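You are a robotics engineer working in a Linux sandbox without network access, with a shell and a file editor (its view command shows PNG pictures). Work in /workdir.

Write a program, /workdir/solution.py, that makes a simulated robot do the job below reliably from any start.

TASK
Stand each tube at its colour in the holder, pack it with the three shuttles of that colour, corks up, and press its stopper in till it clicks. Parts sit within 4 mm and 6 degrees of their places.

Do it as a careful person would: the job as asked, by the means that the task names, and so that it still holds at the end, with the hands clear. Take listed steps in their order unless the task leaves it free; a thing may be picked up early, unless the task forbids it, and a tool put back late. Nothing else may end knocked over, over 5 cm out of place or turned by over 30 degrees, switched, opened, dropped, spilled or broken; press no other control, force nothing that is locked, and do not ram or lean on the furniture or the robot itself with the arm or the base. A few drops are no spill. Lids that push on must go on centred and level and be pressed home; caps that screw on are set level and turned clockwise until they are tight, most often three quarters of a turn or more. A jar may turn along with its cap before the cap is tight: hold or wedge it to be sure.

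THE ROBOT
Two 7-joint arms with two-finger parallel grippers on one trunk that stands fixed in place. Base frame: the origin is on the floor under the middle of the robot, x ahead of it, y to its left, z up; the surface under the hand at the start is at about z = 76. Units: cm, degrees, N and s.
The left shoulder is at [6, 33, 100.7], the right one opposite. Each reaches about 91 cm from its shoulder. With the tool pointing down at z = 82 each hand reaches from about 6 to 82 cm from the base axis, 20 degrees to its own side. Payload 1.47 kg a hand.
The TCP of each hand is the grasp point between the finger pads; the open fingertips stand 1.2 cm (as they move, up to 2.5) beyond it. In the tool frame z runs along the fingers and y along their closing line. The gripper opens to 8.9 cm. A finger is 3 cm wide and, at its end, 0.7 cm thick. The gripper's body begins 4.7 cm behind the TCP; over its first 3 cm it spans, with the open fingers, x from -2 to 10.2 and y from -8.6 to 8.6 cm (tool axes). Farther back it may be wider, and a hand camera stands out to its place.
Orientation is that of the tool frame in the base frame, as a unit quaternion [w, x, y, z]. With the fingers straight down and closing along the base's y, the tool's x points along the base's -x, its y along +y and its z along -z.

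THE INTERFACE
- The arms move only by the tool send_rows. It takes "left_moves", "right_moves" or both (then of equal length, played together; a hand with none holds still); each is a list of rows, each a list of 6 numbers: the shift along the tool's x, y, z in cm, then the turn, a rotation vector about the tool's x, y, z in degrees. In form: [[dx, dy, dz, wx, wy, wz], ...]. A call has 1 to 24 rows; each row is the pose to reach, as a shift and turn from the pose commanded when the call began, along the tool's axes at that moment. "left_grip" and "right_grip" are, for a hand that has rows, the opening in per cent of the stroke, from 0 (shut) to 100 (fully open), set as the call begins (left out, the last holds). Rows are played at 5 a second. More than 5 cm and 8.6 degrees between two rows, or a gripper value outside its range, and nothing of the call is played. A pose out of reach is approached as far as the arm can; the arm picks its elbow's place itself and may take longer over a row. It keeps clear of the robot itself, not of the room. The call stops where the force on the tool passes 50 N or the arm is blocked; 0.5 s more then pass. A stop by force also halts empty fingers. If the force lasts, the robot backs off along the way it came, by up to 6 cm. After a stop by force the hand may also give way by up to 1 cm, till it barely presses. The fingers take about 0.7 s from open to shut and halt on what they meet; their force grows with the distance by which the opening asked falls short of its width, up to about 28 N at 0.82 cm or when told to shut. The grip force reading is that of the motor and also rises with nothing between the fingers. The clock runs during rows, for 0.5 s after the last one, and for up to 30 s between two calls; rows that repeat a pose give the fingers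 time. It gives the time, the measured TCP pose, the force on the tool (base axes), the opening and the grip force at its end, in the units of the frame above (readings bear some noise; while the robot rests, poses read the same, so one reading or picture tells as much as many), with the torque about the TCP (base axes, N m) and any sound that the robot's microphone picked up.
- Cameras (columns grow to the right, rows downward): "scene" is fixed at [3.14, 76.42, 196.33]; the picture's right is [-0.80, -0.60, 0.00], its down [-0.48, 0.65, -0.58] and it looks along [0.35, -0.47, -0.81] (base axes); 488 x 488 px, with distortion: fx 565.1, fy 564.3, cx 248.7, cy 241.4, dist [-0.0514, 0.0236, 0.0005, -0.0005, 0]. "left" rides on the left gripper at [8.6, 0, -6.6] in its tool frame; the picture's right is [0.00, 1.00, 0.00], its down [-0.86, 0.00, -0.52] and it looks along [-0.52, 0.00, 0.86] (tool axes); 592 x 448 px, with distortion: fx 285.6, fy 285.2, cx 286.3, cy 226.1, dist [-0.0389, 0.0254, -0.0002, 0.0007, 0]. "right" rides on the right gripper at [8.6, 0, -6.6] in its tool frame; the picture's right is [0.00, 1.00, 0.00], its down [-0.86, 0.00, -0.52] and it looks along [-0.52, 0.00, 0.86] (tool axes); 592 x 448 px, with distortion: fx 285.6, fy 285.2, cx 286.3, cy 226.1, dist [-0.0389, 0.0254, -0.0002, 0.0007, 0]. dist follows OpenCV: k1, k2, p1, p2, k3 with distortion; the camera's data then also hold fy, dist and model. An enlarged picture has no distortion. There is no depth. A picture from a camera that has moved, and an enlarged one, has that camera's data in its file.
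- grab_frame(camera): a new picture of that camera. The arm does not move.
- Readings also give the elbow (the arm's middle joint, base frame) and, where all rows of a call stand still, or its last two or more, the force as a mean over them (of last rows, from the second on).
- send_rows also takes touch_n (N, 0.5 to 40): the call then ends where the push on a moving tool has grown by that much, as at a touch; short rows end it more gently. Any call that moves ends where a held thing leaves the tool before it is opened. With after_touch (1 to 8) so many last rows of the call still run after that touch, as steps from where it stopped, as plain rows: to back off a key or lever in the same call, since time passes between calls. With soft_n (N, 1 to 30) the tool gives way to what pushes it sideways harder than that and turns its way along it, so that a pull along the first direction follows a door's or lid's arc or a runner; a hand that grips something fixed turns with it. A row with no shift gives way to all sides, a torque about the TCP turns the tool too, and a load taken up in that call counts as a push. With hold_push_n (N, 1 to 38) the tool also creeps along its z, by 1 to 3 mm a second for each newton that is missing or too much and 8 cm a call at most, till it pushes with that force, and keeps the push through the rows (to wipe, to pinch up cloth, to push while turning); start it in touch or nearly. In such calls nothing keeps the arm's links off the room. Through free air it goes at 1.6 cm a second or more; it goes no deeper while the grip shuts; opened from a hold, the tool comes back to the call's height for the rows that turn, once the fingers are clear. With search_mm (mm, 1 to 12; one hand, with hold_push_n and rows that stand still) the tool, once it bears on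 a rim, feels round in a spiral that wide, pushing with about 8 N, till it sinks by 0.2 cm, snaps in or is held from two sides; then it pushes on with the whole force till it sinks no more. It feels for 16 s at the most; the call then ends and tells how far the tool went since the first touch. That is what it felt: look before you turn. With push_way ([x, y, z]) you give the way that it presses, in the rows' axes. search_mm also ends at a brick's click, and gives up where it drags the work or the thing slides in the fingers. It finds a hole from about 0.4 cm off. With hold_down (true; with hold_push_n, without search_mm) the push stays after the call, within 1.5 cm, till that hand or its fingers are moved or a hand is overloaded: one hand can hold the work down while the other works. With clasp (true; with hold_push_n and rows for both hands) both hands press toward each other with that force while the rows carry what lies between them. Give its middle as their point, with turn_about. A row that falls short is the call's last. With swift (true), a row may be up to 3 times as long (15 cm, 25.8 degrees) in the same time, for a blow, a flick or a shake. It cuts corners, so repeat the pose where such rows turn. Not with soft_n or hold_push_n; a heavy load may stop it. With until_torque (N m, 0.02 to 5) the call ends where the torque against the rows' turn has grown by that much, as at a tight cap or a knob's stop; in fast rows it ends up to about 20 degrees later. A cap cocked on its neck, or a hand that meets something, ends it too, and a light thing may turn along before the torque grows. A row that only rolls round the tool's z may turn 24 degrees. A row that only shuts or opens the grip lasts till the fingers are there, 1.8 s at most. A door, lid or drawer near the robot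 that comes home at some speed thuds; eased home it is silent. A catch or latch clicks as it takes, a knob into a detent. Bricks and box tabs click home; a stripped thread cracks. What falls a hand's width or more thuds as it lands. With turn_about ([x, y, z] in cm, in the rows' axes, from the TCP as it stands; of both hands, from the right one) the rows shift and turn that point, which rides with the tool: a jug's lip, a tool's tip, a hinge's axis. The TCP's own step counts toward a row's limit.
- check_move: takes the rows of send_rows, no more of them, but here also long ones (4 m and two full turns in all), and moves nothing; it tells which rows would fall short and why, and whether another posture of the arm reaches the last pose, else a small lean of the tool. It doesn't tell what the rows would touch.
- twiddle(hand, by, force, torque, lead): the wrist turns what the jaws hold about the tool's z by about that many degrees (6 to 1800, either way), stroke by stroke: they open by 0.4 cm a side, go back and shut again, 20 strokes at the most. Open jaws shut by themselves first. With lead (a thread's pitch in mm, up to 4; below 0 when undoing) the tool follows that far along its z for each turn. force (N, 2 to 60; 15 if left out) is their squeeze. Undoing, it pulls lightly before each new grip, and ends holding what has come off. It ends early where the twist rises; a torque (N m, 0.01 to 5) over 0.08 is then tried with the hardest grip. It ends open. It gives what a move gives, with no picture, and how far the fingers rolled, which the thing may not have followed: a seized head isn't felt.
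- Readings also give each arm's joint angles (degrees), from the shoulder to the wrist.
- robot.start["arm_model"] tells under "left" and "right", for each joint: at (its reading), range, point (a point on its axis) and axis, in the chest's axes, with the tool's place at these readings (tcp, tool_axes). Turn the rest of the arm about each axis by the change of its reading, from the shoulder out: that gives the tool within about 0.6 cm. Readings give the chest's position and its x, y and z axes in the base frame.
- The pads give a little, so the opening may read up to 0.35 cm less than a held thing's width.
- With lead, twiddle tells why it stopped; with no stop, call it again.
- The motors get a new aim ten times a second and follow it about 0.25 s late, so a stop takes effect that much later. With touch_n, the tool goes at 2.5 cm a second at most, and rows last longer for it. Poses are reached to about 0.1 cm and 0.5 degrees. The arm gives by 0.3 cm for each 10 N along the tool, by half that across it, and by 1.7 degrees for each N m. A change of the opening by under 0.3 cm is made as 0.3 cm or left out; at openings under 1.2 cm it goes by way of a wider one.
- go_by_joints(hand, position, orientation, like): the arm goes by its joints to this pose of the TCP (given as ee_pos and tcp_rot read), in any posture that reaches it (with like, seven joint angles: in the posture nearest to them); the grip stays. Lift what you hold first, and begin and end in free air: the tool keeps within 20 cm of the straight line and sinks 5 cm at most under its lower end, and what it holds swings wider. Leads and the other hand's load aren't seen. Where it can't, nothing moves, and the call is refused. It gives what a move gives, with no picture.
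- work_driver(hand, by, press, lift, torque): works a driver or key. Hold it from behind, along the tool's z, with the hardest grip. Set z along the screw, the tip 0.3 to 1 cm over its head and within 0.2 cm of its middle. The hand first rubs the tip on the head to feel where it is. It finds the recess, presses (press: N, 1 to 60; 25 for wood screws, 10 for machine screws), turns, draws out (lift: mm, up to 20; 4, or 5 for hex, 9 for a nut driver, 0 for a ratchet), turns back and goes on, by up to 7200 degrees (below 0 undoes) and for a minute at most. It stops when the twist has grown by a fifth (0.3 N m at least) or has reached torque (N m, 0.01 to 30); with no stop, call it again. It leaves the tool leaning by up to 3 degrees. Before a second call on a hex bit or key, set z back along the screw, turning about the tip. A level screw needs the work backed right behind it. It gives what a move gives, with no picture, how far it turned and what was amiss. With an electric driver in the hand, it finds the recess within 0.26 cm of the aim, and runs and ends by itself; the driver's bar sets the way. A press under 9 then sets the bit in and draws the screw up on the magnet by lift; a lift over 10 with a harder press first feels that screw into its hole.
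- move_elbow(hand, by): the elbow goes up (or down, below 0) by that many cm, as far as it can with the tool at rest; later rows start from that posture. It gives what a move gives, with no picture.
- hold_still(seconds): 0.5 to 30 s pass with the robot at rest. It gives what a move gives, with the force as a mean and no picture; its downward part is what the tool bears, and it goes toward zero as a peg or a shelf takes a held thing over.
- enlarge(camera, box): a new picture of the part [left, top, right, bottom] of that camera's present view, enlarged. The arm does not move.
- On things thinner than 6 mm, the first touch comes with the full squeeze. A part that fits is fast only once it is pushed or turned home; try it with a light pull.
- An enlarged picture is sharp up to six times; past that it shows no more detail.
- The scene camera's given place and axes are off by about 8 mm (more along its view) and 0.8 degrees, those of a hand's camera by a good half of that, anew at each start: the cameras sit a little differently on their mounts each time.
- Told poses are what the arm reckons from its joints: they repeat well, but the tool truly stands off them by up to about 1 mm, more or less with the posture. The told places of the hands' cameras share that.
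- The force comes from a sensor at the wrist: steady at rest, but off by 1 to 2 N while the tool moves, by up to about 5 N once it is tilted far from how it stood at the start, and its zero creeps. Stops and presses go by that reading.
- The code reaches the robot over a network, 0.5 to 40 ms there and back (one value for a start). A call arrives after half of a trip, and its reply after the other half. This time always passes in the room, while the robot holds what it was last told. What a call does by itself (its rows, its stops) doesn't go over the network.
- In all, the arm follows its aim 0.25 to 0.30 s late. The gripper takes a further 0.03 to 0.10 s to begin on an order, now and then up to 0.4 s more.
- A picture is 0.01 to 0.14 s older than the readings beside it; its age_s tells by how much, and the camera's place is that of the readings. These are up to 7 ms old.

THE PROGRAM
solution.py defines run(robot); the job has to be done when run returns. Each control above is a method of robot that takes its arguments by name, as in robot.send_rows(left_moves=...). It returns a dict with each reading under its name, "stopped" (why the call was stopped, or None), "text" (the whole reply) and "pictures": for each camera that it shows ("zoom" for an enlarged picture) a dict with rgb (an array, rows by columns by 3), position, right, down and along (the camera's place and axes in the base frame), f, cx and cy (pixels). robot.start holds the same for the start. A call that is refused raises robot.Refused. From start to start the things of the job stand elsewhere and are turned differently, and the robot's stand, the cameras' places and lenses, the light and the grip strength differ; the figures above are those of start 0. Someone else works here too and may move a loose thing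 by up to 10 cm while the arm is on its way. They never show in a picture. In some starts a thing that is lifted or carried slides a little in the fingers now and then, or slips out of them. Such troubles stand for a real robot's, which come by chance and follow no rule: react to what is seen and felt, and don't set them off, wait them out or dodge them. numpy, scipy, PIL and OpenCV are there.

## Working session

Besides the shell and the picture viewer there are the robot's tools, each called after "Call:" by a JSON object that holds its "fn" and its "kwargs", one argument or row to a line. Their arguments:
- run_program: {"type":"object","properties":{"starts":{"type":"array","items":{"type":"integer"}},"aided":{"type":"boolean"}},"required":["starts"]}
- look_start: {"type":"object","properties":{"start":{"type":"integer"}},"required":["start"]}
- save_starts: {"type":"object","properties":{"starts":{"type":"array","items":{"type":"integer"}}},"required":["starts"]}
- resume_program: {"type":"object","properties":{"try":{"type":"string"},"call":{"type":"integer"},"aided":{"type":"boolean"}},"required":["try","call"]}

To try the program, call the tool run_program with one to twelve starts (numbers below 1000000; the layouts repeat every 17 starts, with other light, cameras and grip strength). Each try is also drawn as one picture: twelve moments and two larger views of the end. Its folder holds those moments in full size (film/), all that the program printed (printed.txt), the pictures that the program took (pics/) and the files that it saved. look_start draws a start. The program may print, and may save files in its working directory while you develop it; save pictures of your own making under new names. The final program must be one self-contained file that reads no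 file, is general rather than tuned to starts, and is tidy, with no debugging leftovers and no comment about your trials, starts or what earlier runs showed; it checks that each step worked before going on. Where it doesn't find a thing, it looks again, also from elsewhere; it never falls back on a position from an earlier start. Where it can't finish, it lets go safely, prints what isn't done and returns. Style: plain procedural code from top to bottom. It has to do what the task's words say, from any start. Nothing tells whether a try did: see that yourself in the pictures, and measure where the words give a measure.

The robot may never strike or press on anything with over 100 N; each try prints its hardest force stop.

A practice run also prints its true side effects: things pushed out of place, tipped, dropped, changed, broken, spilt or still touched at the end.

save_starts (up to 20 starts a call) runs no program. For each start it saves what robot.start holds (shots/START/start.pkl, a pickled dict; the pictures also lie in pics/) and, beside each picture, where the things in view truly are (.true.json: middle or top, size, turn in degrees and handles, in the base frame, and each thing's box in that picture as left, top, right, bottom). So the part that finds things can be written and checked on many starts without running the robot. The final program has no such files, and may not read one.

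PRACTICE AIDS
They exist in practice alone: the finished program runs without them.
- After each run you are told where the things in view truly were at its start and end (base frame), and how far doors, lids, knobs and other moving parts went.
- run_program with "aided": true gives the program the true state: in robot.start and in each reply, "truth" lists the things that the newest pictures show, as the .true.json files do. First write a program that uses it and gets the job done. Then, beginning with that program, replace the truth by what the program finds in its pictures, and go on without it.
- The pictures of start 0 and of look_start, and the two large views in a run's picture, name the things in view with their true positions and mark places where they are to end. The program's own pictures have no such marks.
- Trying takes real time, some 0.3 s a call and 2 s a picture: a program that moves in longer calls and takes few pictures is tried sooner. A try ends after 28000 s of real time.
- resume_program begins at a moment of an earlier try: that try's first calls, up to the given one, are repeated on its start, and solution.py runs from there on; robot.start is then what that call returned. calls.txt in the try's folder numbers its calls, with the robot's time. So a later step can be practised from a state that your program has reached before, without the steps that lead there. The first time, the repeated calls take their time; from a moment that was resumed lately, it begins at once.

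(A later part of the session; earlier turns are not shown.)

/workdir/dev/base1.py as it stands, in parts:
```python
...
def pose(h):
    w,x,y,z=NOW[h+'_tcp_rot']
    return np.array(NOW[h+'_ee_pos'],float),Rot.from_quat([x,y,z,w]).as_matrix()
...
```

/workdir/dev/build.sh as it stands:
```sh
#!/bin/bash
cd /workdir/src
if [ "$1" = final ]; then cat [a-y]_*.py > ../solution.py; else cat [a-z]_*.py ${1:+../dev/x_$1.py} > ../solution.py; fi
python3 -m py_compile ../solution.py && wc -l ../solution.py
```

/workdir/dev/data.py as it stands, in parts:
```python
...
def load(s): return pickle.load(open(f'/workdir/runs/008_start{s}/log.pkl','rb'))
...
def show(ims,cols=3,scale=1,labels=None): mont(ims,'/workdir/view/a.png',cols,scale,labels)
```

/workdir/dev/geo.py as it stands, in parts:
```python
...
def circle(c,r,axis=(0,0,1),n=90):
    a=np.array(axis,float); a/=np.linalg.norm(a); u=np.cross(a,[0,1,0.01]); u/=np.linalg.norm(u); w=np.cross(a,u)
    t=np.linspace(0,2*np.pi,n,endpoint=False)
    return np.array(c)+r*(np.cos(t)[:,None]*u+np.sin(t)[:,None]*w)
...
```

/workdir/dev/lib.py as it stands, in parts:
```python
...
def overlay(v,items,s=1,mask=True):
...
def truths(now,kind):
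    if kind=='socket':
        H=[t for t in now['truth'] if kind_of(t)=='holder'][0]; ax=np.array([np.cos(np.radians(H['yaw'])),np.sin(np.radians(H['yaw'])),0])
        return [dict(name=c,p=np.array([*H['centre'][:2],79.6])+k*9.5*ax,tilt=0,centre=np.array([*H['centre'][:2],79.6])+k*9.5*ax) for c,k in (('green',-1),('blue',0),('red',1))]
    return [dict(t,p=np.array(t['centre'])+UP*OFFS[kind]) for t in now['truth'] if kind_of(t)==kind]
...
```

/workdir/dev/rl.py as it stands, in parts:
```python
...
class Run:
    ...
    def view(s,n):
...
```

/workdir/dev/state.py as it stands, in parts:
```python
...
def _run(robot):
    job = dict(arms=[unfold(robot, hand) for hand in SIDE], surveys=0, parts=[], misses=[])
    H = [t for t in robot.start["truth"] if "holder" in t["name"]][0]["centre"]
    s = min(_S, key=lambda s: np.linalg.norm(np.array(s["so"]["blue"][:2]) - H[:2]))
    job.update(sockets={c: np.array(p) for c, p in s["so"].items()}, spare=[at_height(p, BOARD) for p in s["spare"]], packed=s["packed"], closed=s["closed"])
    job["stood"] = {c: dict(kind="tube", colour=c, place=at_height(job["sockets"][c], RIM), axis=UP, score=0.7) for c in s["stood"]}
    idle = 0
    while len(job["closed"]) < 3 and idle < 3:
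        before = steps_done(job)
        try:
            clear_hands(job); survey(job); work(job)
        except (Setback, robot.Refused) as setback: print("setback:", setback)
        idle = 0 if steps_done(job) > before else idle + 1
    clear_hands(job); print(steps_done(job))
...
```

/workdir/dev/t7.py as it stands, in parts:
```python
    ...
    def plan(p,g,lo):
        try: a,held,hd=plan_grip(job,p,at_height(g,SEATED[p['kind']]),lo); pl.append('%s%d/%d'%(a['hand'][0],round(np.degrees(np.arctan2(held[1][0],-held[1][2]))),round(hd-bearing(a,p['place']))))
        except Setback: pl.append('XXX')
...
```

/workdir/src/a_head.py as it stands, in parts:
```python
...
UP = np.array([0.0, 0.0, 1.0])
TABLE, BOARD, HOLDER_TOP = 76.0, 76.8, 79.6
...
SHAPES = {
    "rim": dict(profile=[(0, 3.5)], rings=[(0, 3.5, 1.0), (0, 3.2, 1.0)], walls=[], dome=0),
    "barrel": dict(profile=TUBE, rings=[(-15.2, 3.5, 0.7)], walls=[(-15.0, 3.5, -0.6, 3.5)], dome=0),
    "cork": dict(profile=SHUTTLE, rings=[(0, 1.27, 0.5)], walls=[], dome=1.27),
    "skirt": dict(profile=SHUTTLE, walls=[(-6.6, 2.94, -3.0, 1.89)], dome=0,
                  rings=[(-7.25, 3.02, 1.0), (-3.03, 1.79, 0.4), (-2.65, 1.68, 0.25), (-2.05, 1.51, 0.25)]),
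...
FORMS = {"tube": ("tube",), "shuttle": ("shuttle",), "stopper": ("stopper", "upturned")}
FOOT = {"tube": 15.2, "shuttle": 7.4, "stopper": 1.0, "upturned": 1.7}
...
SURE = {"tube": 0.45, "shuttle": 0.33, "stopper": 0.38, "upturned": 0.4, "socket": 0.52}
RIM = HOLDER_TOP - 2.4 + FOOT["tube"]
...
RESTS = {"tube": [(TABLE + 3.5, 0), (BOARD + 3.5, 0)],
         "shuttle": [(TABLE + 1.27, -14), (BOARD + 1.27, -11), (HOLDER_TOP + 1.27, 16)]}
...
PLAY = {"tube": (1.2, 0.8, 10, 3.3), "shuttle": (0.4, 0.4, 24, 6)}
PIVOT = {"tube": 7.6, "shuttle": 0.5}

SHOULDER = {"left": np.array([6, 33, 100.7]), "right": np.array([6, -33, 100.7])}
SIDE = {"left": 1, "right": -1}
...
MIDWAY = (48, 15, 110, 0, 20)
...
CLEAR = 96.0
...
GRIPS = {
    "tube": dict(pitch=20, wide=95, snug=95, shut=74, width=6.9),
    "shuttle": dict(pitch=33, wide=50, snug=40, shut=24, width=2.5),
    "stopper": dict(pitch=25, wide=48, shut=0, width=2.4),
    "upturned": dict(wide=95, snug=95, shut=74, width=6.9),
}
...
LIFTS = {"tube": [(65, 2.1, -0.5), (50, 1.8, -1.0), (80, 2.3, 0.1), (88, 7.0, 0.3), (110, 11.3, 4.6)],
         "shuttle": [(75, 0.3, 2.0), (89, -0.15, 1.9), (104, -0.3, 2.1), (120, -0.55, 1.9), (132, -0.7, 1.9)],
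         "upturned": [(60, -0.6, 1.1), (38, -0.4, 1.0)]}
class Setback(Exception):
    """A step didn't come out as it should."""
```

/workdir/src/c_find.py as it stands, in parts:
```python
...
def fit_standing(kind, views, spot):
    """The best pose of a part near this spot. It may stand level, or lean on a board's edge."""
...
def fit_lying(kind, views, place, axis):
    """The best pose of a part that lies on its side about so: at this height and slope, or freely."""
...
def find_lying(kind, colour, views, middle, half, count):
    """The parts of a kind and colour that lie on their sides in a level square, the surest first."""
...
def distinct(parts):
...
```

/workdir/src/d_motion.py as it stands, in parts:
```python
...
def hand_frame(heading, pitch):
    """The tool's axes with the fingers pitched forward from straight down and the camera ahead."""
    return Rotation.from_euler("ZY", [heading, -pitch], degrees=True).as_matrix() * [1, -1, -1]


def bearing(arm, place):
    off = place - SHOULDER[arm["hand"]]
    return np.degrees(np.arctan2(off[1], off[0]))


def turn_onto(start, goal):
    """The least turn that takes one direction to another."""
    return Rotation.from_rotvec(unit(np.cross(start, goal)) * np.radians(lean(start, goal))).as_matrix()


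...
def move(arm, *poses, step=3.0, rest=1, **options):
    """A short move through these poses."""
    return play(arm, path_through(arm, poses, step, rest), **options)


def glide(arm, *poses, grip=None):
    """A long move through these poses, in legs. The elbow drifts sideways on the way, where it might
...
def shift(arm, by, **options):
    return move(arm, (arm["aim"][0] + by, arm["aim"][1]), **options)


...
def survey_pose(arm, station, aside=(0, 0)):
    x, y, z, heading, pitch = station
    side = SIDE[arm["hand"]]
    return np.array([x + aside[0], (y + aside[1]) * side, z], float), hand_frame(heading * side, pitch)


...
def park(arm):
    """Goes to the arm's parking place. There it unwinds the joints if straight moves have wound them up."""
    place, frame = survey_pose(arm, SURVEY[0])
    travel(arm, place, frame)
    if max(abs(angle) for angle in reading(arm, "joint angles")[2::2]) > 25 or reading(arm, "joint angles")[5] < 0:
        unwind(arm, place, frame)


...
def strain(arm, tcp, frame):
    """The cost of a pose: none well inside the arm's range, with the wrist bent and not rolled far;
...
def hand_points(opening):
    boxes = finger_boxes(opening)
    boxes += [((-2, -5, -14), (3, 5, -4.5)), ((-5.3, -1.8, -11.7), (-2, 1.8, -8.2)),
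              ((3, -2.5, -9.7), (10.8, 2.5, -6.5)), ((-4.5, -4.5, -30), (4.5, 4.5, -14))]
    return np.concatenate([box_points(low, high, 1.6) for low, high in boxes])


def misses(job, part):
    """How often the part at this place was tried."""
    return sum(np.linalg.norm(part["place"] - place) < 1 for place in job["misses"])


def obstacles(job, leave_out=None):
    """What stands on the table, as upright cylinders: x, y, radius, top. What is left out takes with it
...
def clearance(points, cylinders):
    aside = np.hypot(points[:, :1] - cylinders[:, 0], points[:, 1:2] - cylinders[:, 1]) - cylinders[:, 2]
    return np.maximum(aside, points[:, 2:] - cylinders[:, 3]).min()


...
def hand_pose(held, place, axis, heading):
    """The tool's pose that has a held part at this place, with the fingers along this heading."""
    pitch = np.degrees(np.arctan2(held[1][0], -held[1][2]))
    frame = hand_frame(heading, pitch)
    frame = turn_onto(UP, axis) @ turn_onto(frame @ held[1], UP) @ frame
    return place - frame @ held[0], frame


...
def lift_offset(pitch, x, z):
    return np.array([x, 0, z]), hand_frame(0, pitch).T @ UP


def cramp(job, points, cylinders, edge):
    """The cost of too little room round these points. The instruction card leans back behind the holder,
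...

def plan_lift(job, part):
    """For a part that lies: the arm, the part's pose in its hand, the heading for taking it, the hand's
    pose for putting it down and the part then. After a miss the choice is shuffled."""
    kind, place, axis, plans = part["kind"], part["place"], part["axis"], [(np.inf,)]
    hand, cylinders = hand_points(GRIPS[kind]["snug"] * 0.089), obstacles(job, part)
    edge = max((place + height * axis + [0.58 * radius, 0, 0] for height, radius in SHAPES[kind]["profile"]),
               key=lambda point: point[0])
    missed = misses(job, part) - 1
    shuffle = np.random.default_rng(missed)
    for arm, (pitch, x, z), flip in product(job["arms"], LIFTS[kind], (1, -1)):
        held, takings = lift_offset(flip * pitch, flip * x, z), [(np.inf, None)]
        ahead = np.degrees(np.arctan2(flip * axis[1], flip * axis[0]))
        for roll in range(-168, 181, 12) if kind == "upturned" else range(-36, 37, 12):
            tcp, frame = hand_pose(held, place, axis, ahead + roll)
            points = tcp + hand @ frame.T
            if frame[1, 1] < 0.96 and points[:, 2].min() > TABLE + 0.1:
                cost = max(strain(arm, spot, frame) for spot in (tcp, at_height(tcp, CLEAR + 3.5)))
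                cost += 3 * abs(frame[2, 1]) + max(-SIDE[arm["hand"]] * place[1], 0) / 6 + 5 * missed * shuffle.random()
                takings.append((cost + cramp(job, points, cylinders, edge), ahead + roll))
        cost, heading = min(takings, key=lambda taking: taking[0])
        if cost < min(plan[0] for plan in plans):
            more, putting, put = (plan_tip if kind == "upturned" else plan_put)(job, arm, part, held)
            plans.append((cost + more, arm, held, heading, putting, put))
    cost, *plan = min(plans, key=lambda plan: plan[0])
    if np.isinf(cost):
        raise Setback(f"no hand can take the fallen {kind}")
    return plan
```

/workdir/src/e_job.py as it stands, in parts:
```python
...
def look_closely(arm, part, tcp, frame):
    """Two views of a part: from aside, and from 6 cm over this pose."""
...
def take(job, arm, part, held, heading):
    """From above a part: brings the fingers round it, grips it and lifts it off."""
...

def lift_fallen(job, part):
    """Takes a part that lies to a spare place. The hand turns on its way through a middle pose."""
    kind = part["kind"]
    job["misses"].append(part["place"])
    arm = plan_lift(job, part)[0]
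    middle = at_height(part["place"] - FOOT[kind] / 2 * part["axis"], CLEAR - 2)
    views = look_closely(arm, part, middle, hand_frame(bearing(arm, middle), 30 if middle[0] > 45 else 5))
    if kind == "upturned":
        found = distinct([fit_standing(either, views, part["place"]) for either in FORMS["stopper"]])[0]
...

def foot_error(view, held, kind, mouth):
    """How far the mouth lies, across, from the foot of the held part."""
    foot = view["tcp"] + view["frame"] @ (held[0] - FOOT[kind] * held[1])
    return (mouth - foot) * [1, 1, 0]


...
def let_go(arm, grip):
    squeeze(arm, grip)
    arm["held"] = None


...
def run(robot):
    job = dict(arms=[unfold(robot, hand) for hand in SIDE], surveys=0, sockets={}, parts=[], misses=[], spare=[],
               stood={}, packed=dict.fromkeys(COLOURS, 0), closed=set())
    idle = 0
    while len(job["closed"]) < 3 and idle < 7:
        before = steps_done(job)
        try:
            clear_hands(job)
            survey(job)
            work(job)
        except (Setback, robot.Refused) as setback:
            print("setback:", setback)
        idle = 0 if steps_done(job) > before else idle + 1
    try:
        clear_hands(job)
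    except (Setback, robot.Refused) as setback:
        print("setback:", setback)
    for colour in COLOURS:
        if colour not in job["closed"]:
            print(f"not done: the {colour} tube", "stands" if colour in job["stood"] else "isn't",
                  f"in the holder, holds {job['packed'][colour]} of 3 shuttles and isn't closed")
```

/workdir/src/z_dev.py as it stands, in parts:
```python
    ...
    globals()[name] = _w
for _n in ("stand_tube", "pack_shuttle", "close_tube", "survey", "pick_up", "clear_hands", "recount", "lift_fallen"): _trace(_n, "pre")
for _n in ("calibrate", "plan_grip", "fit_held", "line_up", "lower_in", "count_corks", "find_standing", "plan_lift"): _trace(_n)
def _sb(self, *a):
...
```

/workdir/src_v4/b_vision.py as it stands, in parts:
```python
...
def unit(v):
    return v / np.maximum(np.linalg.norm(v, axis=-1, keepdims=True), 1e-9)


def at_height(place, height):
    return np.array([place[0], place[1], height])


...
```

```bash
cd /workdir/dev; cat > t47.py <<'E'
from rl import *
r=Run('028_start170')
S={t['name']:t['p'] for t in truths(r.start,'socket')}
spare=[at_height(u['p'],BOARD) for k in('tube','shuttle') for u in truths(r.start,k) if u['tilt']<3]
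vs=[r.view(n) for n in range(126,136)]
f=find_lying('shuttle','blue',vs,np.array([73,-2]),np.array([12,12]),3); print(f)
job=dict(sockets=S,misses=[],spare=spare,arms=[dict(hand=h) for h in SIDE],parts=[dict(kind='tube',place=at_height(p,RIM),axis=UP) for p in S.values()])
part=f[0]; job['misses'].append(part['place']); place,axis=part['place'],part['axis']
hand=hand_points(40*.089); cyl=obstacles(job,part)
edge = max((place + height * axis + [0.58 * radius, 0, 0] for height, radius in SHAPES['shuttle']["profile"]), key=lambda point: point[0]); print(edge)
for arm,(pitch,x,z),flip in product(job['arms'],LIFTS['shuttle'],(1,-1)):
    held=lift_offset(flip*pitch,flip*x,z); ahead=np.degrees(np.arctan2(flip*axis[1],flip*axis[0])); o=[]
    for roll in range(-36,37,12):
        tcp,fr=hand_pose(held,place,axis,ahead+roll); pts=tcp+hand@fr.T
        o.append('%.1f/%.1f/%.1f/%.1f'%(pts[:,2].min()-76,strain(arm,tcp,fr),strain(arm,at_height(tcp,CLEAR+3.5),fr),cramp(job,pts,cyl,edge)))
    print(arm['hand'][0],flip*pitch,*o)
E
python3 t47.py
```

```text
[{'kind': 'shuttle', 'place': array([73.77, -3.01, 77.38]), 'axis': array([ 0.05, -0.99, -0.09]), 'colour': 'blue', 'score': 0.5579197245186996}]
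[75.14  4.2  78.  ]
l 75 -0.8/inf/inf/23.7 -0.4/inf/inf/14.5 0.1/inf/inf/10.5 0.6/inf/inf/5.9 0.1/inf/inf/1.8 -0.4/inf/inf/0.9 -0.8/2.3/inf/0.0
l -75 -0.8/inf/inf/23.7 -0.4/inf/inf/14.5 0.1/inf/inf/10.5 0.6/inf/inf/5.9 0.1/inf/inf/1.8 -0.4/inf/inf/0.9 -0.8/14.7/inf/0.0
l 89 -0.7/inf/inf/22.3 -0.3/inf/inf/14.2 0.2/inf/inf/10.1 0.7/inf/inf/5.3 0.2/inf/inf/1.6 -0.3/2.1/inf/0.6 -0.7/0.0/1.1/0.0
l -89 -0.7/inf/inf/22.3 -0.3/inf/inf/14.2 0.2/inf/inf/10.1 0.7/inf/inf/5.3 0.2/inf/inf/1.6 -0.3/7.4/inf/0.6 -0.7/13.7/7.2/0.0
l 104 -0.5/inf/inf/19.9 -0.1/inf/inf/13.7 0.4/inf/inf/9.4 0.9/inf/inf/4.5 0.4/2.6/inf/0.9 -0.1/0.0/1.6/0.0 -0.5/0.7/0.0/0.0
l -104 -0.5/inf/inf/19.9 -0.1/inf/inf/13.7 0.4/inf/inf/9.4 0.9/inf/inf/4.5 0.4/3.5/inf/0.9 -0.1/2.0/3.0/0.2 -0.5/14.6/3.1/inf
l 120 -0.8/inf/inf/17.4 -0.4/inf/inf/13.5 0.0/inf/inf/9.8 0.5/inf/inf/5.5 0.0/0.9/2.7/3.9 -0.4/0.1/0.0/inf -0.8/19.4/0.0/inf
l -120 -0.8/inf/inf/17.4 -0.4/inf/inf/13.5 0.0/inf/inf/9.8 0.5/inf/inf/5.5 0.0/0.9/2.8/3.9 -0.4/0.0/0.0/inf -0.8/2.0/0.0/inf
l 132 -0.8/inf/inf/16.8 -0.5/inf/inf/13.3 -0.0/inf/inf/10.2 0.5/2.6/inf/6.2 -0.0/0.6/1.4/inf -0.5/4.9/0.1/inf -0.8/17.9/2.7/inf
l -132 -0.8/inf/inf/16.8 -0.5/inf/inf/13.3 -0.0/inf/inf/10.2 0.5/2.6/inf/6.2 -0.0/0.1/1.4/inf -0.5/0.0/0.0/inf -0.8/0.5/0.0/inf
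r 75 -0.8/inf/inf/23.7 -0.4/inf/inf/14.5 0.1/inf/inf/10.5 0.6/inf/inf/5.9 0.1/0.0/2.1/1.8 -0.4/0.0/0.0/0.9 -0.8/4.0/0.0/0.0
r -75 -0.8/inf/inf/23.7 -0.4/inf/inf/14.5 0.1/inf/inf/10.5 0.6/inf/inf/5.9 0.1/0.0/2.1/1.8 -0.4/0.2/0.0/0.9 -0.8/12.5/0.0/0.0
r 89 -0.7/inf/inf/22.3 -0.3/inf/inf/14.2 0.2/inf/inf/10.1 0.7/inf/inf/5.3 0.2/1.4/inf/1.6 -0.3/1.3/0.7/0.6 -0.7/19.5/2.6/0.0
r -89 -0.7/inf/inf/22.3 -0.3/inf/inf/14.2 0.2/inf/inf/10.1 0.7/inf/inf/5.3 0.2/1.1/inf/1.6 -0.3/0.0/0.0/0.6 -0.7/1.1/0.0/0.0
r 104 -0.5/inf/inf/19.9 -0.1/inf/inf/13.7 0.4/inf/inf/9.4 0.9/inf/inf/4.5 0.4/4.7/inf/0.9 -0.1/5.4/4.5/0.0 -0.5/16.5/6.5/0.0
r -104 -0.5/inf/inf/19.9 -0.1/inf/inf/13.7 0.4/inf/inf/9.4 0.9/inf/inf/4.5 0.4/2.9/inf/0.9 -0.1/0.0/2.0/0.2 -0.5/0.0/0.0/inf
r 120 -0.8/inf/inf/17.4 -0.4/inf/inf/13.5 0.0/inf/inf/9.8 0.5/inf/inf/5.5 0.0/inf/inf/3.9 -0.4/9.4/inf/inf -0.8/15.1/9.5/inf
r -120 -0.8/inf/inf/17.4 -0.4/inf/inf/13.5 0.0/inf/inf/9.8 0.5/inf/inf/5.5 0.0/inf/inf/3.9 -0.4/2.7/inf/inf -0.8/0.5/1.8/inf
r 132 -0.8/inf/inf/16.8 -0.5/inf/inf/13.3 -0.0/inf/inf/10.2 0.5/inf/inf/6.2 -0.0/inf/inf/inf -0.5/inf/inf/inf -0.8/inf/inf/inf
r -132 -0.8/inf/inf/16.8 -0.5/inf/inf/13.3 -0.0/inf/inf/10.2 0.5/inf/inf/6.2 -0.0/inf/inf/inf -0.5/inf/inf/inf -0.8/inf/inf/inf
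```

```bash
cd /workdir; cp -r src src_v5; python3 - <<'E'
p='src/a_head.py'; s=open(p).read()
s=s.replace('''PIVOT = {"tube": 7.6, "shuttle": 0.5}
''','''PIVOT = {"tube": 7.6, "shuttle": 0.5}
GIRTH = {"tube": (-7.6, 3.5), "shuttle": (-6.0, 2.9)}
''')
open(p,'w').write(s)
p='src/d_motion.py'; s=open(p).read()
a=s.index('def plan_lift(')
s=s[:a]+'''def far_edge(part):
    """The point of a lying part that a card leaning back would meet first."""
    return max((part["place"] + height * part["axis"] + [0.58 * radius, 0, 0]
                for height, radius in SHAPES[part["kind"]]["profile"]), key=lambda point: point[0])


def plan_lift(job, part):
    """For a part that lies: the arm, the part's pose in its hand, the heading for taking it, the hand's
    pose for putting it down and the part then. Empty if there is no way."""
    kind, place, axis, plans = part["kind"], part["place"], part["axis"], [(np.inf,)]
    hand, cylinders = hand_points(GRIPS[kind]["snug"] * 0.089), obstacles(job, part)
    for arm, (pitch, x, z), flip in product(job["arms"], LIFTS[kind], (1, -1)):
        held, takings = lift_offset(flip * pitch, flip * x, z), [(np.inf, None)]
        ahead = np.degrees(np.arctan2(flip * axis[1], flip * axis[0]))
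        for roll in range(-168, 181, 12) if kind == "upturned" else range(-36, 37, 12):
            tcp, frame = hand_pose(held, place, axis, ahead + roll)
            points = tcp + hand @ frame.T
            if frame[1, 1] < 0.96 and points[:, 2].min() > TABLE + 0.1:
                cost = max(strain(arm, spot, frame) for spot in (tcp, at_height(tcp, CLEAR + 3.5)))
                cost += 3 * abs(frame[2, 1]) + max(-SIDE[arm["hand"]] * place[1], 0) / 6
                takings.append((cost + cramp(job, points, cylinders, far_edge(part)), ahead + roll))
        cost, heading = min(takings, key=lambda taking: taking[0])
        if cost < min(plan[0] for plan in plans):
            more, putting, put = (plan_tip if kind == "upturned" else plan_put)(job, arm, part, held)
            plans.append((cost + more, arm, held, heading, putting, put))
    return min(plans, key=lambda plan: plan[0])[1:]


def plan_roll(job, part):
    """For a part that lies awkwardly: the arm, the pose of its shut fingers just behind the part's top,
    and the stroke that rolls the part towards more room and nearer to the robot."""
    (height, radius), hand, cylinders = GIRTH[part["kind"]], hand_points(0), obstacles(job, part)
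    middle, plans = part["place"] + height * part["axis"], [(np.inf,)]
    for arm, side, swing, pitch, tilt in product(job["arms"], (1, -1), range(-90, 91, 30), (0, 20, 40), (0, 0.25, 0.5)):
        way = side * unit(np.cross(UP, part["axis"]))
        frame = turn_onto(UP, unit(UP + tilt * way)) @ hand_frame(bearing(arm, middle) + swing, pitch)
        points = hand @ frame.T
        rise = (0.55 * radius - points[:, 2].min()) * UP
        low = (points + rise)[(points + rise)[:, 2] < radius + 0.3]
        tcp = middle + rise - (low @ way + np.sqrt((radius + 0.3) ** 2 - low[:, 2] ** 2)).max() * way
        tcp -= (low.mean(0) @ np.cross(way, UP)) * np.cross(way, UP)
        cost = max(strain(arm, spot, frame) for spot in (tcp, tcp + 7 * way, at_height(tcp, CLEAR + 3.5)))
        cost += 3 * way[0] + 3 * max(radius - clearance(at_height(middle + 4 * way, TABLE)[None], cylinders), 0)
        if cost < min(plan[0] for plan in plans):
            cost += cramp(job, np.r_[tcp + points, tcp + 7 * way + points], cylinders, far_edge(part))
            plans.append((cost, arm, tcp, frame, 7 * way))
    return min(plans, key=lambda plan: plan[0])[1:]
'''
open(p,'w').write(s)
p='src/e_job.py'; s=open(p).read()
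a=s.index('def lift_fallen('); b=s.index('def foot_error(')
s=s[:a]+'''def lift_away(job, part, arm, held, heading, putting, put):
    """Takes a part that lies to a spare place. The hand turns on its way through a middle pose."""
    grip, (tcp, frame), between = GRIPS[part["kind"]], putting, survey_pose(arm, MIDWAY)
    start, axes = hand_pose(held, part["place"], part["axis"], heading)
    glide(arm, between, (at_height(start, CLEAR + 3.5), axes), grip=grip["snug"])
    take(job, arm, part, held, heading)
    glide(arm, (at_height(start, CLEAR + 3.5), axes), between, (at_height(tcp, CLEAR + 12), frame))
    glide(arm, (tcp + 2 * UP, frame))
    shift(arm, -2.3 * UP, step=0.4, touch_n=2.5)
    let_go(arm, grip["wide"])
    job["parts"].append(put)
    glide(arm, (at_height(tcp, CLEAR + 8), frame), between)
    park(arm)


def roll_clear(arm, tcp, frame, stroke):
    """Rolls a part that lies with the tips of the shut fingers."""
    between = survey_pose(arm, MIDWAY)
    glide(arm, between, (at_height(tcp, CLEAR + 3.5), frame), grip=0)
    move(arm, (tcp + 7 * UP, frame))
    if move(arm, (tcp, frame), step=1, touch_n=3):
        shift(arm, 0.25 * UP)
    shift(arm, stroke, step=0.4, touch_n=5)
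    glide(arm, (at_height(arm["aim"][0], CLEAR + 3.5), frame), between)
    park(arm)


def recover(job, part):
    """Looks closely at a part that lies and lifts it away. One that can't be taken, or that was missed
    just before, is rolled clear instead."""
    kind = part["kind"]
    middle = at_height(part["place"] - FOOT[kind] / 2 * part["axis"], CLEAR - 2)
    arm = max(job["arms"], key=lambda arm: SIDE[arm["hand"]] * middle[1])
    job["misses"].append(part["place"])
    views = look_closely(arm, part, middle, hand_frame(bearing(arm, middle), 30 if middle[0] > 45 else 5))
    park(arm)
    if kind == "upturned":
        found = distinct([fit_standing(either, views, part["place"]) for either in FORMS["stopper"]])[0]
    else:
        found = fit_lying(kind, views, part["place"], part["axis"])
        found["place"][2] = max(found["place"][2], RESTS[kind][0][0])
    if found["score"] < SURE[kind] or found["kind"] != kind:
        raise Setback(f"the fallen {kind} isn't where it was")
    part.update(place=found["place"], axis=found["axis"])
    job["misses"][-1] = part["place"]
    lift, roll = plan_lift(job, part), kind in GIRTH and plan_roll(job, part)
    if roll and (not lift or misses(job, part) == 2):
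        roll_clear(*roll)
        raise Setback(f"the fallen {kind} had to be rolled clear")
    if not lift:
        raise Setback(f"no hand can take the fallen {kind}")
    lift_away(job, part, *lift)


'''+s[b:]
s=s.replace("lift_fallen(job, part)","recover(job, part)").replace("idle < 7","idle < 9")
open(p,'w').write(s)
p='src/z_dev.py'; s=open(p).read()
s=s.replace('"lift_fallen"','"recover"').replace('"plan_lift"):','"plan_lift", "plan_roll"):')
open(p,'w').write(s)
E
cd dev; cat > t48.py <<'E'
from lib import *
import lib
C=pickle.load(open('lying.pkl','rb')); rng=np.random.default_rng(0); N=0; res=[]
lib.plan_put=lambda *a:(0,None,None)
for name,S,c,tilt,spare in C:
    for k in range(4):
        job=dict(sockets=S,misses=[],spare=spare,arms=[dict(hand=h) for h in SIDE],parts=[dict(kind='tube',place=at_height(p,RIM),axis=UP) for p in S.values()])
        t=rng.uniform(0,6.3); sl=np.radians(-14); a=np.array([np.cos(t)*np.cos(sl),np.sin(t)*np.cos(sl),np.sin(sl)])
        part=dict(kind='shuttle',place=at_height(c+3.05*a,77.27+0.8*(c[2]>78.4)),axis=a); cyl=obstacles(job); prof=np.array(SHAPES['shuttle']['profile'])
        ok=lambda part:all(clearance(at_height(part['place']+h*part['axis'],70)[None],cyl)>np.interp(h,*prof.T)-0.4 for h in np.linspace(-7.2,1.2,10))
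        if not ok(part): continue
        N+=1; o=[]
        for i in range(4):
            if plan_lift(job,part): o.append('lift'); break
            r=plan_roll(job,part)
            if not r: o.append('STUCK'); break
            apex=part['place']+5.3*part['axis']; sgn=np.sign(np.cross(-part['axis'],r[3])[2]); n=0
            for n in range(7):
                R=Rotation.from_rotvec(sgn*np.radians(5)*UP); new=dict(part,place=apex+R.apply(part['place']-apex),axis=R.apply(part['axis']))
                if not ok(new): break
                part=new
            o.append(f"roll{n}{r[0]['hand'][0]}")
        if o!=['lift']: print(name[-3:],c.round(),round(np.degrees(t)),o,flush=True)
print(N)
E
time python3 t48.py
```

```text
150 [67. 12. 78.] 230 ['roll3l', 'roll0l', 'roll0l', 'roll0l']
154 [ 74. -10.  78.] 116 ['roll6r', 'roll4r', 'roll0r', 'roll0r']
154 [ 74. -10.  78.] 122 ['roll6r', 'roll6r', 'roll1r', 'roll0r']
154 [ 68. -10.  78.] 141 ['roll6r', 'lift']
154 [ 68. -10.  78.] 82 ['roll4r', 'roll0l', 'roll0l', 'roll0l']
155 [ 77. -15.  78.] 163 ['roll6r', 'lift']
155 [ 77. -15.  78.] 287 ['roll3r', 'roll6r', 'roll6r', 'roll6r']
155 [ 77. -15.  78.] 83 ['roll5r', 'roll6r', 'roll6r', 'roll6r']
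155 [55. -6. 78.] 33 ['roll6l', 'roll6l', 'roll6l', 'roll6l']
162 [75.  2. 78.] 24 ['roll6r', 'lift']
162 [75.  2. 78.] 304 ['roll6l', 'lift']
162 [75.  2. 78.] 24 ['roll6r', 'lift']
138
real	0m13.425s
user	0m12.918s
sys	0m0.636s
```

```bash
cd /workdir/dev; python3 - <<'E'
s=open('t48.py').read()
s=s.replace("N+=1; o=[]","N+=1; o=[]; H=[]").replace("            if plan_lift(job,part)","            H.append([part,None])\n            if plan_lift(job,part)").replace("            apex=","            H[-1][1]=r\n            apex=")
s=s.replace("if o!=['lift']: print(name[-3:],c.round(),round(np.degrees(t)),o,flush=True)","""if o!=['lift']:
            print(name[-3:],c.round(),round(np.degrees(t)),o,flush=True)
            im=np.full((300,300,3),255,np.uint8); px=lambda p:(int(150-(p[1]-c[1])*7),int(150-(p[0]-c[0])*7))
            for x,y,r_,top in cyl: cv2.circle(im,px((x,y)),int(r_*7),(150,150,150) if top<85 else (0,0,0),1)
            for (q,r),col in zip(H,[(255,0,0),(0,160,0),(0,0,255),(200,0,200)]):
                n=unit(np.cross(UP,q['axis'])); P=[q['place']+h*q['axis']+s_*r_*n for s_,pr in((1,prof),(-1,prof[::-1])) for h,r_ in pr]
                cv2.polylines(im,[np.array([px(p) for p in P])],True,col,1)
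                if r: cv2.arrowedLine(im,px(r[1]),px(r[1]+r[3]),col,1)
            IM.append(im); LB.append(name[-3:]+o[-1])""").replace("N=0;","N=0; IM=[]; LB=[];")
s+="show(IM,4,1,LB)\n"
open('t48.py','w').write(s)
E
python3 t48.py >/dev/null
```

```text
(no output)
```

View /workdir/view/a.png

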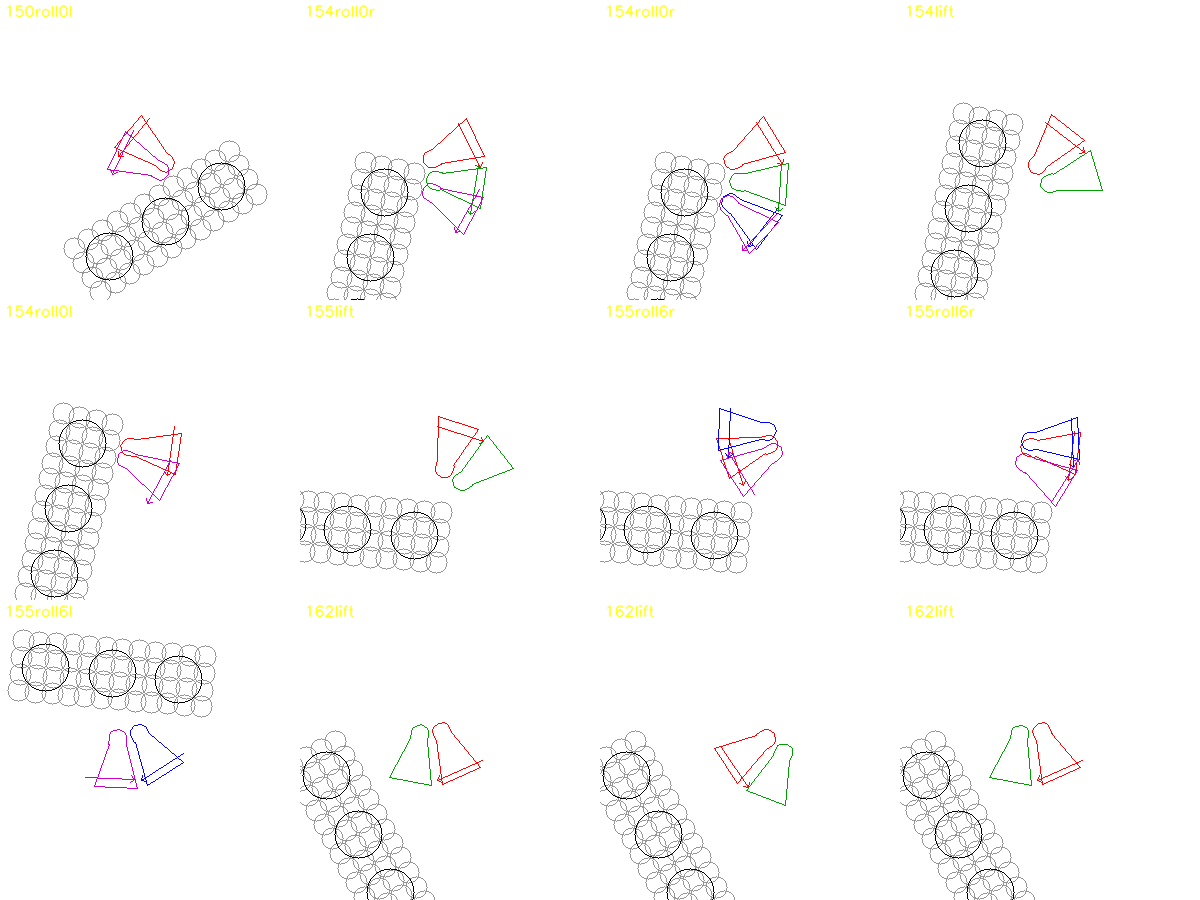

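```bash
cd /workdir; python3 - <<'E'
p='src/d_motion.py'; s=open(p).read()
a=s.index('def plan_roll(')
s=s[:a]+'''def plan_push(job, part):
    """For a part that lies awkwardly: the arm, the pose of its shut fingers just behind the part's top,
    and the stroke that moves the part to where it is easier to take. A shuttle rolls in an arc, with
    its cork on the inside; it can also be dragged lengthwise."""
    (height, radius), hand, cylinders = GIRTH[part["kind"]], hand_points(0), obstacles(job, part)
    middle, ahead, plans = part["place"] + height * part["axis"], unit(part["axis"] * [1, 1, 0]), [(np.inf,)]
    aside, azimuth = np.cross(UP, ahead), np.degrees(np.arctan2(ahead[1], ahead[0]))
    ways = [(aside, 1), (-aside, 1)] if part["kind"] == "tube" else [(aside, 0.45), (-aside, 0.45), (-ahead, 1)]
    for way, share in ways:
        place = part["place"] + 6 * share * way
        moved = dict(part, place=place, axis=unit(place - middle - 6 * way))
        rest = dict(job, parts=[other for other in job["parts"] if other is not part])
        worth = 3 * way[0] + 10 * (not plan_lift(rest, moved))
        worth += 5 * max(radius - clearance(at_height(middle + 5 * way, TABLE)[None], cylinders), 0)
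        for arm, swing, pitch, tilt in product(job["arms"], range(0, 360, 45), (0, 20, 40), (0, 0.25, 0.5, 0.9)):
            frame = turn_onto(UP, unit(UP + tilt * way)) @ hand_frame(azimuth + swing, pitch)
            points, sideways = hand @ frame.T, np.cross(UP, way)
            tcp = middle + (0.55 * radius - points[:, 2].min()) * UP - (points[points[:, 2].argmin()] @ sideways) * sideways
            low = (tcp + points - middle)[tcp[2] + points[:, 2] < middle[2] + radius]
            tcp -= (low @ way + np.sqrt((radius + 0.3) ** 2 - low[:, 2] ** 2)).max() * way
            cost = worth + max(strain(arm, spot, frame) for spot in (tcp, tcp + 7 * way, at_height(tcp, CLEAR + 3.5)))
            cost += 4 * abs(frame[:, 2] @ sideways) + swing % 90 / 45
            if cost < min(plan[0] for plan in plans):
                cost += cramp(job, np.r_[tcp + points, tcp + 7 * way + points], cylinders, far_edge(part))
                plans.append((cost, arm, tcp, frame, 7 * way))
    return min(plans, key=lambda plan: plan[0])[1:]
'''
s=s.replace("tcp = middle + (0.55 * radius - points[:, 2].min()) * UP - (points[points[:, 2].argmin()] @ sideways) * sideways",
"tips = points[points[:, 2] < points[:, 2].min() + 0.1].mean(0)\n            tcp = middle + (0.55 * radius - tips[2]) * UP - (tips @ sideways) * sideways")
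open(p,'w').write(s)
p='src/e_job.py'; s=open(p).read()
s=s.replace("roll_clear","push_clear").replace('"""Rolls a part that lies with the tips of the shut fingers."""','"""Pushes a part that lies with the tips of the shut fingers."""').replace("is rolled clear instead","is pushed clear instead").replace("had to be rolled clear","had to be pushed clear")
s=s.replace('''    lift, roll = plan_lift(job, part), kind in GIRTH and plan_roll(job, part)
    if roll and (not lift or misses(job, part) == 2):
        push_clear(*roll)''','''    lift = plan_lift(job, part)
    push = kind in GIRTH and (not lift or misses(job, part) == 2) and plan_push(job, part)
    if push:
        push_clear(*push)''')
open(p,'w').write(s)
p='src/z_dev.py'; s=open(p).read()
s=s.replace('plan_roll','plan_push'); open(p,'w').write(s)
s=open('dev/t48.py').read().replace('plan_roll','plan_push').replace("                if not ok(new): break","                if abs(unit(r[3])@part['axis'])>0.8: new=dict(part,place=part['place']+r[3]/8)\n                if not ok(new): break")
open('dev/t48.py','w').write(s)
E
cd dev; time python3 t48.py
```

```text
150 [67. 12. 78.] 230 ['roll6l', 'roll6l', 'roll6l', 'roll6l']
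154 [ 74. -10.  78.] 116 ['roll6r', 'roll6r', 'lift']
154 [ 74. -10.  78.] 122 ['roll6r', 'roll6r', 'lift']
154 [ 68. -10.  78.] 141 ['roll6r', 'lift']
154 [ 68. -10.  78.] 82 ['roll6r', 'lift']
155 [ 77. -15.  78.] 163 ['roll6r', 'lift']
155 [ 77. -15.  78.] 287 ['roll6r', 'roll6r', 'STUCK']
155 [ 77. -15.  78.] 83 ['roll5r', 'roll6r', 'roll6r', 'lift']
155 [55. -6. 78.] 33 ['roll6l', 'lift']
162 [75.  2. 78.] 24 ['roll6l', 'lift']
162 [75.  2. 78.] 304 ['roll6l', 'lift']
162 [75.  2. 78.] 24 ['roll6l', 'lift']
138
real	0m15.692s
user	0m15.483s
sys	0m0.404s
```

```bash
cd /workdir/dev; sed -i 's/idle < 3/idle < 6/' state.py; python3 state.py 028_start170 020_start162 020_start163; sed -n 517,522p ../runs/028_start170/calls.txt
```

```text
1448 ../solution.py
028_start170 853 1305.2 s send_rows {'red': 3, 'green': 3, 'blue': 2} ['red', 'green', 'blue'] set()
020_start162 760 1153.6 s send_rows {'red': 3, 'green': 2, 'blue': 2} ['red', 'green', 'blue'] set()
020_start163 898 1354.9 s send_rows {'red': 3, 'green': 2, 'blue': 2} ['red', 'green', 'blue'] set()
517 729.0 s send_rows
518 731.3 s send_rows
519 732.7 s send_rows
520 733.5 s move_elbow
521 736.1 s send_rows
522 737.0 s move_elbow
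```

Call:
{"fn": "resume_program", "kwargs": {
  "try": "028_start170",
  "call": 520,
  "aided": true
}}

```text
start 170: the program ran to its end; ended at 1421 s after 417 calls; force stops 0; side effects: none; picture: runs/029_start170/film.png
truly, at the start (base frame, cm): tube holder middle [54.4, 13.9, 77.8], turned 166.0 degrees; short green tube middle [58.8, 31.8, 84.4], turned -88.0 degrees; green-band shuttle middle [51.8, -11.8, 81.1], turned 86.0 degrees; green-band shuttle middle [58.6, -27.8, 81.1], turned 86.0 degrees; green-band shuttle middle [66.9, -20.5, 81.1], turned 86.0 degrees; short blue tube middle [58.2, 54.5, 84.4], turned 178.0 degrees; blue-band shuttle middle [51.3, -19.6, 81.1], turned 86.0 degrees; blue-band shuttle middle [59.6, -12.2, 81.1], turned 86.0 degrees; blue-band shuttle middle [66.6, -30.1, 81.1], turned 99.0 degrees; short red tube middle [58.5, 41.3, 84.4], turned -88.0 degrees; red-band shuttle middle [46.0, -30.1, 80.8], turned 112.0 degrees; red-band shuttle middle [59.1, -20.0, 81.1], turned 86.0 degrees; red-band shuttle middle [67.4, -12.7, 81.1], turned 86.0 degrees; white tube stopper middle [46.1, 55.5, 77.9], turned 176.0 degrees; white tube stopper middle [49.8, 41.0, 78.0], turned 92.0 degrees; white tube stopper middle [47.0, 28.3, 78.0], turned -107.0 degrees
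truly, at the end (base frame, cm): tube holder middle [54.4, 13.9, 77.8], turned 166.0 degrees; short green tube middle [63.7, 11.6, 84.8], turned -107.0 degrees; green-band shuttle middle [63.8, 11.5, 81.9], turned 88.0 degrees; green-band shuttle middle [63.8, 11.5, 84.4], turned 142.0 degrees; green-band shuttle middle [63.7, 11.6, 86.9], turned 145.0 degrees; short blue tube middle [54.4, 13.9, 84.8], turned 131.0 degrees; blue-band shuttle middle [54.4, 13.8, 81.9], turned 142.0 degrees; blue-band shuttle middle [51.4, -11.4, 78.7], turned -117.0 degrees; blue-band shuttle middle [54.5, 13.7, 84.5], turned 163.0 degrees; short red tube middle [45.3, 16.1, 84.8], turned -147.0 degrees; red-band shuttle middle [45.3, 16.2, 84.4], turned 92.0 degrees; red-band shuttle middle [45.3, 16.3, 86.9], turned 96.0 degrees; white tube stopper middle [46.1, 55.5, 77.9], turned 176.0 degrees; white tube stopper middle [49.8, 41.0, 78.0], turned 92.0 degrees; white tube stopper middle [47.0, 28.3, 78.0], turned -107.0 degrees; tube board middle [54.2, 41.1, 76.4], turned -88.0 degrees
11
['the fingers met something be', 'the fallen shuttle had to be', 'the fingers met something be', "the shuttle isn't where it w", 'no hand can take the shuttle', "the fingers didn't close on "]
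```

```bash
cd /workdir/dev; cut -c1-220 ../runs/029_start170/out.txt | grep -v "^ *<tube\|^ *<stopper\|clear_hands\|setback\|>> survey\|world\|calib"
```

```text
      <shuttle blue [73.61 -3.06 77.36] lean 94.8 s0.52> 
      <shuttle None [36.2  49.05 84.5 ] lean 14.9 s0.34> 
[47 t781 p12] >> recover <shuttle blue [73.61 -3.06 77.36] lean 94.8 s0.52>
[62 t831 p14] plan_lift -> [right, [0.3 0.  2. ] p75.0 r0.0, -73.86, [[ 67.53 -12.81  85.37], M], <shuttle blue [ 67.4 -12.7  84.6] lean 0.0 s0.52>]
[69 t846 p14] SETBACK the fingers met something beside the shuttle
      <shuttle blue [73.88 -2.87 77.11] lean 99.1 s0.56> 
[112 t891 p24] >> recover <shuttle blue [73.88 -2.87 77.11] lean 99.1 s0.56>
[127 t942 p26] plan_lift -> [right, [0.3 0.  2. ] p75.0 r0.0, -73.20, [[ 67.53 -12.81  85.37], M], <shuttle blue [ 67.4 -12.7  84.6] lean 0.0 s0.56>]
[127 t942 p26] plan_lift -> [right, [0.3 0.  2. ] p75.0 r0.0, -102.37, [[ 67.53 -12.81  85.37], M], <shuttle blue [ 67.4 -12.7  84.6] lean 0.0 s0.56>]
[127 t942 p26] plan_lift -> [right, [0.3 0.  2.1] p-104.0 r0.0, 147.96, [[50.17 -8.27 80.15], M], <shuttle blue [50.29 -8.54 78.05] lean 104.0 s0.56>]
[127 t942 p26] plan_lift -> [right, [0.3 0.  2. ] p75.0 r0.0, -73.20, [[ 67.53 -12.81  85.37], M], <shuttle blue [ 67.4 -12.7  84.6] lean 0.0 s0.56>]
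[127 t942 p26] plan_push -> [left, [75.67  3.38 82.92], M, [-6.98 -0.59  0.  ]]
[140 t968 p26] SETBACK the fallen shuttle had to be pushed clear
      <shuttle blue [72.8  -3.04 77.55] lean 99.2 s0.55> 
[182 t1009 p36] >> recover <shuttle blue [72.8  -3.04 77.55] lean 99.2 s0.55>
[197 t1058 p38] plan_lift -> [right, [0.3 0.  2. ] p75.0 r0.0, -64.39, [[ 67.53 -12.81  85.37], M], <shuttle blue [ 67.4 -12.7  84.6] lean 0.0 s0.55>]
[204 t1073 p38] SETBACK the fingers met something beside the shuttle
      <shuttle blue [72.85 -2.98 77.37] lean 98.8 s0.55> 
      <shuttle None [ 34.67 -41.57  84.  ] lean 24.0 s0.43> 
      <shuttle None [36.19 49.02 84.5 ] lean 14.9 s0.33> 
[248 t1122 p48] >> pack_shuttle <shuttle None [ 34.67 -41.57  84.  ] lean 24.0 s0.43> blue
[248 t1122 p48] >> pick_up <shuttle None [ 34.67 -41.57  84.  ] lean 24.0 s0.43> [54.4 13.9 92.4] <tube blue [54.4 13.9 92.4] lean 0.0 s0.70>
[248 t1122 p48] plan_grip -> [right, [-0.92  0.    1.69] p18.0 r0.0, -16.65]
[253 t1158 p50] find_standing shuttle -> []
[253 t1158 p50] SETBACK the shuttle isn't where it was
      <shuttle blue [73.21 -2.8  77.19] lean 100.4 s0.54> 
      <shuttle None [56.77 16.62 86.49] lean 11.9 s0.50> 
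[295 t1201 p60] >> pack_shuttle <shuttle None [56.77 16.62 86.49] lean 11.9 s0.50> blue
[295 t1201 p60] >> pick_up <shuttle None [56.77 16.62 86.49] lean 11.9 s0.50> [54.4 13.9 92.4] <tube blue [54.4 13.9 92.4] lean 0.0 s0.70>
[295 t1201 p60] SETBACK no hand can take the shuttle to its place
      <shuttle blue [72.83 -3.02 77.54] lean 98.5 s0.55> 
[341 t1278 p70] >> recover <shuttle blue [72.83 -3.02 77.54] lean 98.5 s0.55>
[356 t1328 p72] plan_lift -> [right, [0.3 0.  2.1] p-104.0 r0.0, 127.70, [[50.17 -8.27 80.15], M], <shuttle blue [50.29 -8.54 78.05] lean 104.0 s0.55>]
[385 t1374 p73] >> recover <shuttle blue [50.29 -8.54 78.05] lean 104.0 s0.55>
[397 t1388 p75] plan_lift -> [right, [0.3 0.  2. ] p75.0 r0.0, 114.82, [[ 67.53 -12.81  85.37], M], <shuttle blue [ 67.4 -12.7  84.6] lean 0.0 s0.55>]
[407 t1408 p76] SETBACK the fingers didn't close on the shuttle
```

```bash
cd /workdir/dev; cat > t49.py <<'E'
from rl import *
r=Run('029_start170')
for l in r.log:
    if 'now' in l and 'time' in l['now'] and (128<=l['call']<=137 or 202<=l['call']<=204 or 402<=l['call']<=408):
        h='left' if l['call']<140 else 'right'; print(l['call'],l['stack'][-3:-1],l['now'][h+'_ee_pos'],l['now'][h+'_contact_force'],l['now'][h+'_opening'],(l['now']['stopped'] or '')[:30],[(t['centre'],t['tilt']) for t in l['now'].get('truth',[]) if 'blue-band' in t['name'] and t['tilt']>30])
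ims=[];lab=[]
for n in (38,73,75,76):
    v=r.view(n); print(n,[(t['centre'],t['tilt']) for t in r.shots[n]['now']['truth'] if 'blue-band' in t['name'] and t['tilt']>30]); im=overlay(v,[],mask=False); k=560/max(im.shape); ims.append(cv2.resize(im,None,fx=k,fy=k,interpolation=cv2.INTER_AREA)); lab.append(str(n))
show(ims,2,1,lab)
E
python3 t49.py
```

```text
128 ['push_clear', 'glide'] [45.93, 23.29, 110.02] [0.7, -0.1, 0.7] 0.0  [([73.4, 0.2, 77.9], 103)]
129 ['push_clear', 'glide'] [51.43, 13.57, 108.72] [0.7, 0.3, 0.5] 0.0  [([73.4, 0.2, 77.9], 103)]
130 ['push_clear', 'glide'] [65.2, 7.74, 103.43] [0.6, 0.3, 0.7] 0.0  [([73.4, 0.2, 77.9], 103)]
131 ['push_clear', 'glide'] [75.6, 3.42, 99.52] [0.4, 0.3, 0.8] 0.0  [([73.4, 0.2, 77.9], 103)]
132 ['push_clear', 'move'] [75.55, 3.36, 89.99] [0.6, 0.3, 0.7] 0.0  [([73.4, 0.2, 77.9], 103)]
133 ['push_clear', 'move'] [75.54, 3.37, 82.96] [0.6, 0.3, 0.7] 0.0  [([73.4, 0.2, 77.9], 103)]
134 ['shift', 'move'] [74.25, 3.17, 83.47] [0.6, 0.0, 0.7] 0.0 stopped in row 6 (left hand):  [([72.5, 0.1, 77.9], 104)]
135 ['push_clear', 'glide'] [74.15, 3.12, 99.43] [0.6, 0.3, 0.8] 0.0  [([72.1, 0.1, 77.9], 103)]
136 ['push_clear', 'glide'] [59.06, 9.97, 105.31] [0.6, 0.3, 0.9] 0.0  [([72.1, 0.1, 77.9], 103)]
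137 ['push_clear', 'glide'] [47.8, 15.04, 109.68] [0.7, 0.2, 0.7] 0.0  [([72.1, 0.1, 77.9], 103)]
202 ['lift_away', 'glide'] [72.7, -3.4, 99.45] [-0.3, -0.1, -0.2] 3.57  [([72.1, 0.1, 77.9], 103)]
203 ['take', 'move'] [72.63, -3.38, 86.25] [-0.5, -0.3, -0.2] 3.57  [([72.1, 0.1, 77.9], 103)]
204 ['take', 'move'] [72.69, -3.43, 79.86] [-0.5, -0.2, -0.3] 3.57 stopped in row 8 (right hand): [([72.1, 0.1, 77.9], 103)]
402 ['lift_away', 'glide'] [49.73, -9.56, 101.52] [-0.9, -0.4, -0.1] 3.54  [([51.6, -11.3, 78.7], 103)]
403 ['lift_away', 'glide'] [50.21, -8.36, 99.46] [-0.9, -0.5, -0.3] 3.54  [([51.6, -11.3, 78.7], 103)]
404 ['take', 'move'] [50.13, -8.36, 86.86] [-0.6, -0.4, -0.1] 3.54  [([51.6, -11.3, 78.7], 103)]
405 ['take', 'move'] [50.13, -8.26, 79.83] [-0.7, -0.1, 0.0] 3.54  [([51.6, -11.3, 78.7], 103)]
407 ['squeeze', 'move'] [50.15, -8.25, 79.84] [-0.8, -0.1, 0.3] 2.92  [([51.6, -11.3, 78.7], 103)]
408 ['squeeze', 'move'] [50.15, -8.25, 79.84] [-0.9, -0.2, 0.0] 4.32  [([51.4, -11.4, 78.7], 103)]
38 [([72.1, 0.1, 77.9], 103)]
73 [([72.4, 0.1, 77.9], 104)]
75 [([51.6, -11.3, 78.7], 103)]
76 [([51.6, -11.3, 78.7], 103)]
```

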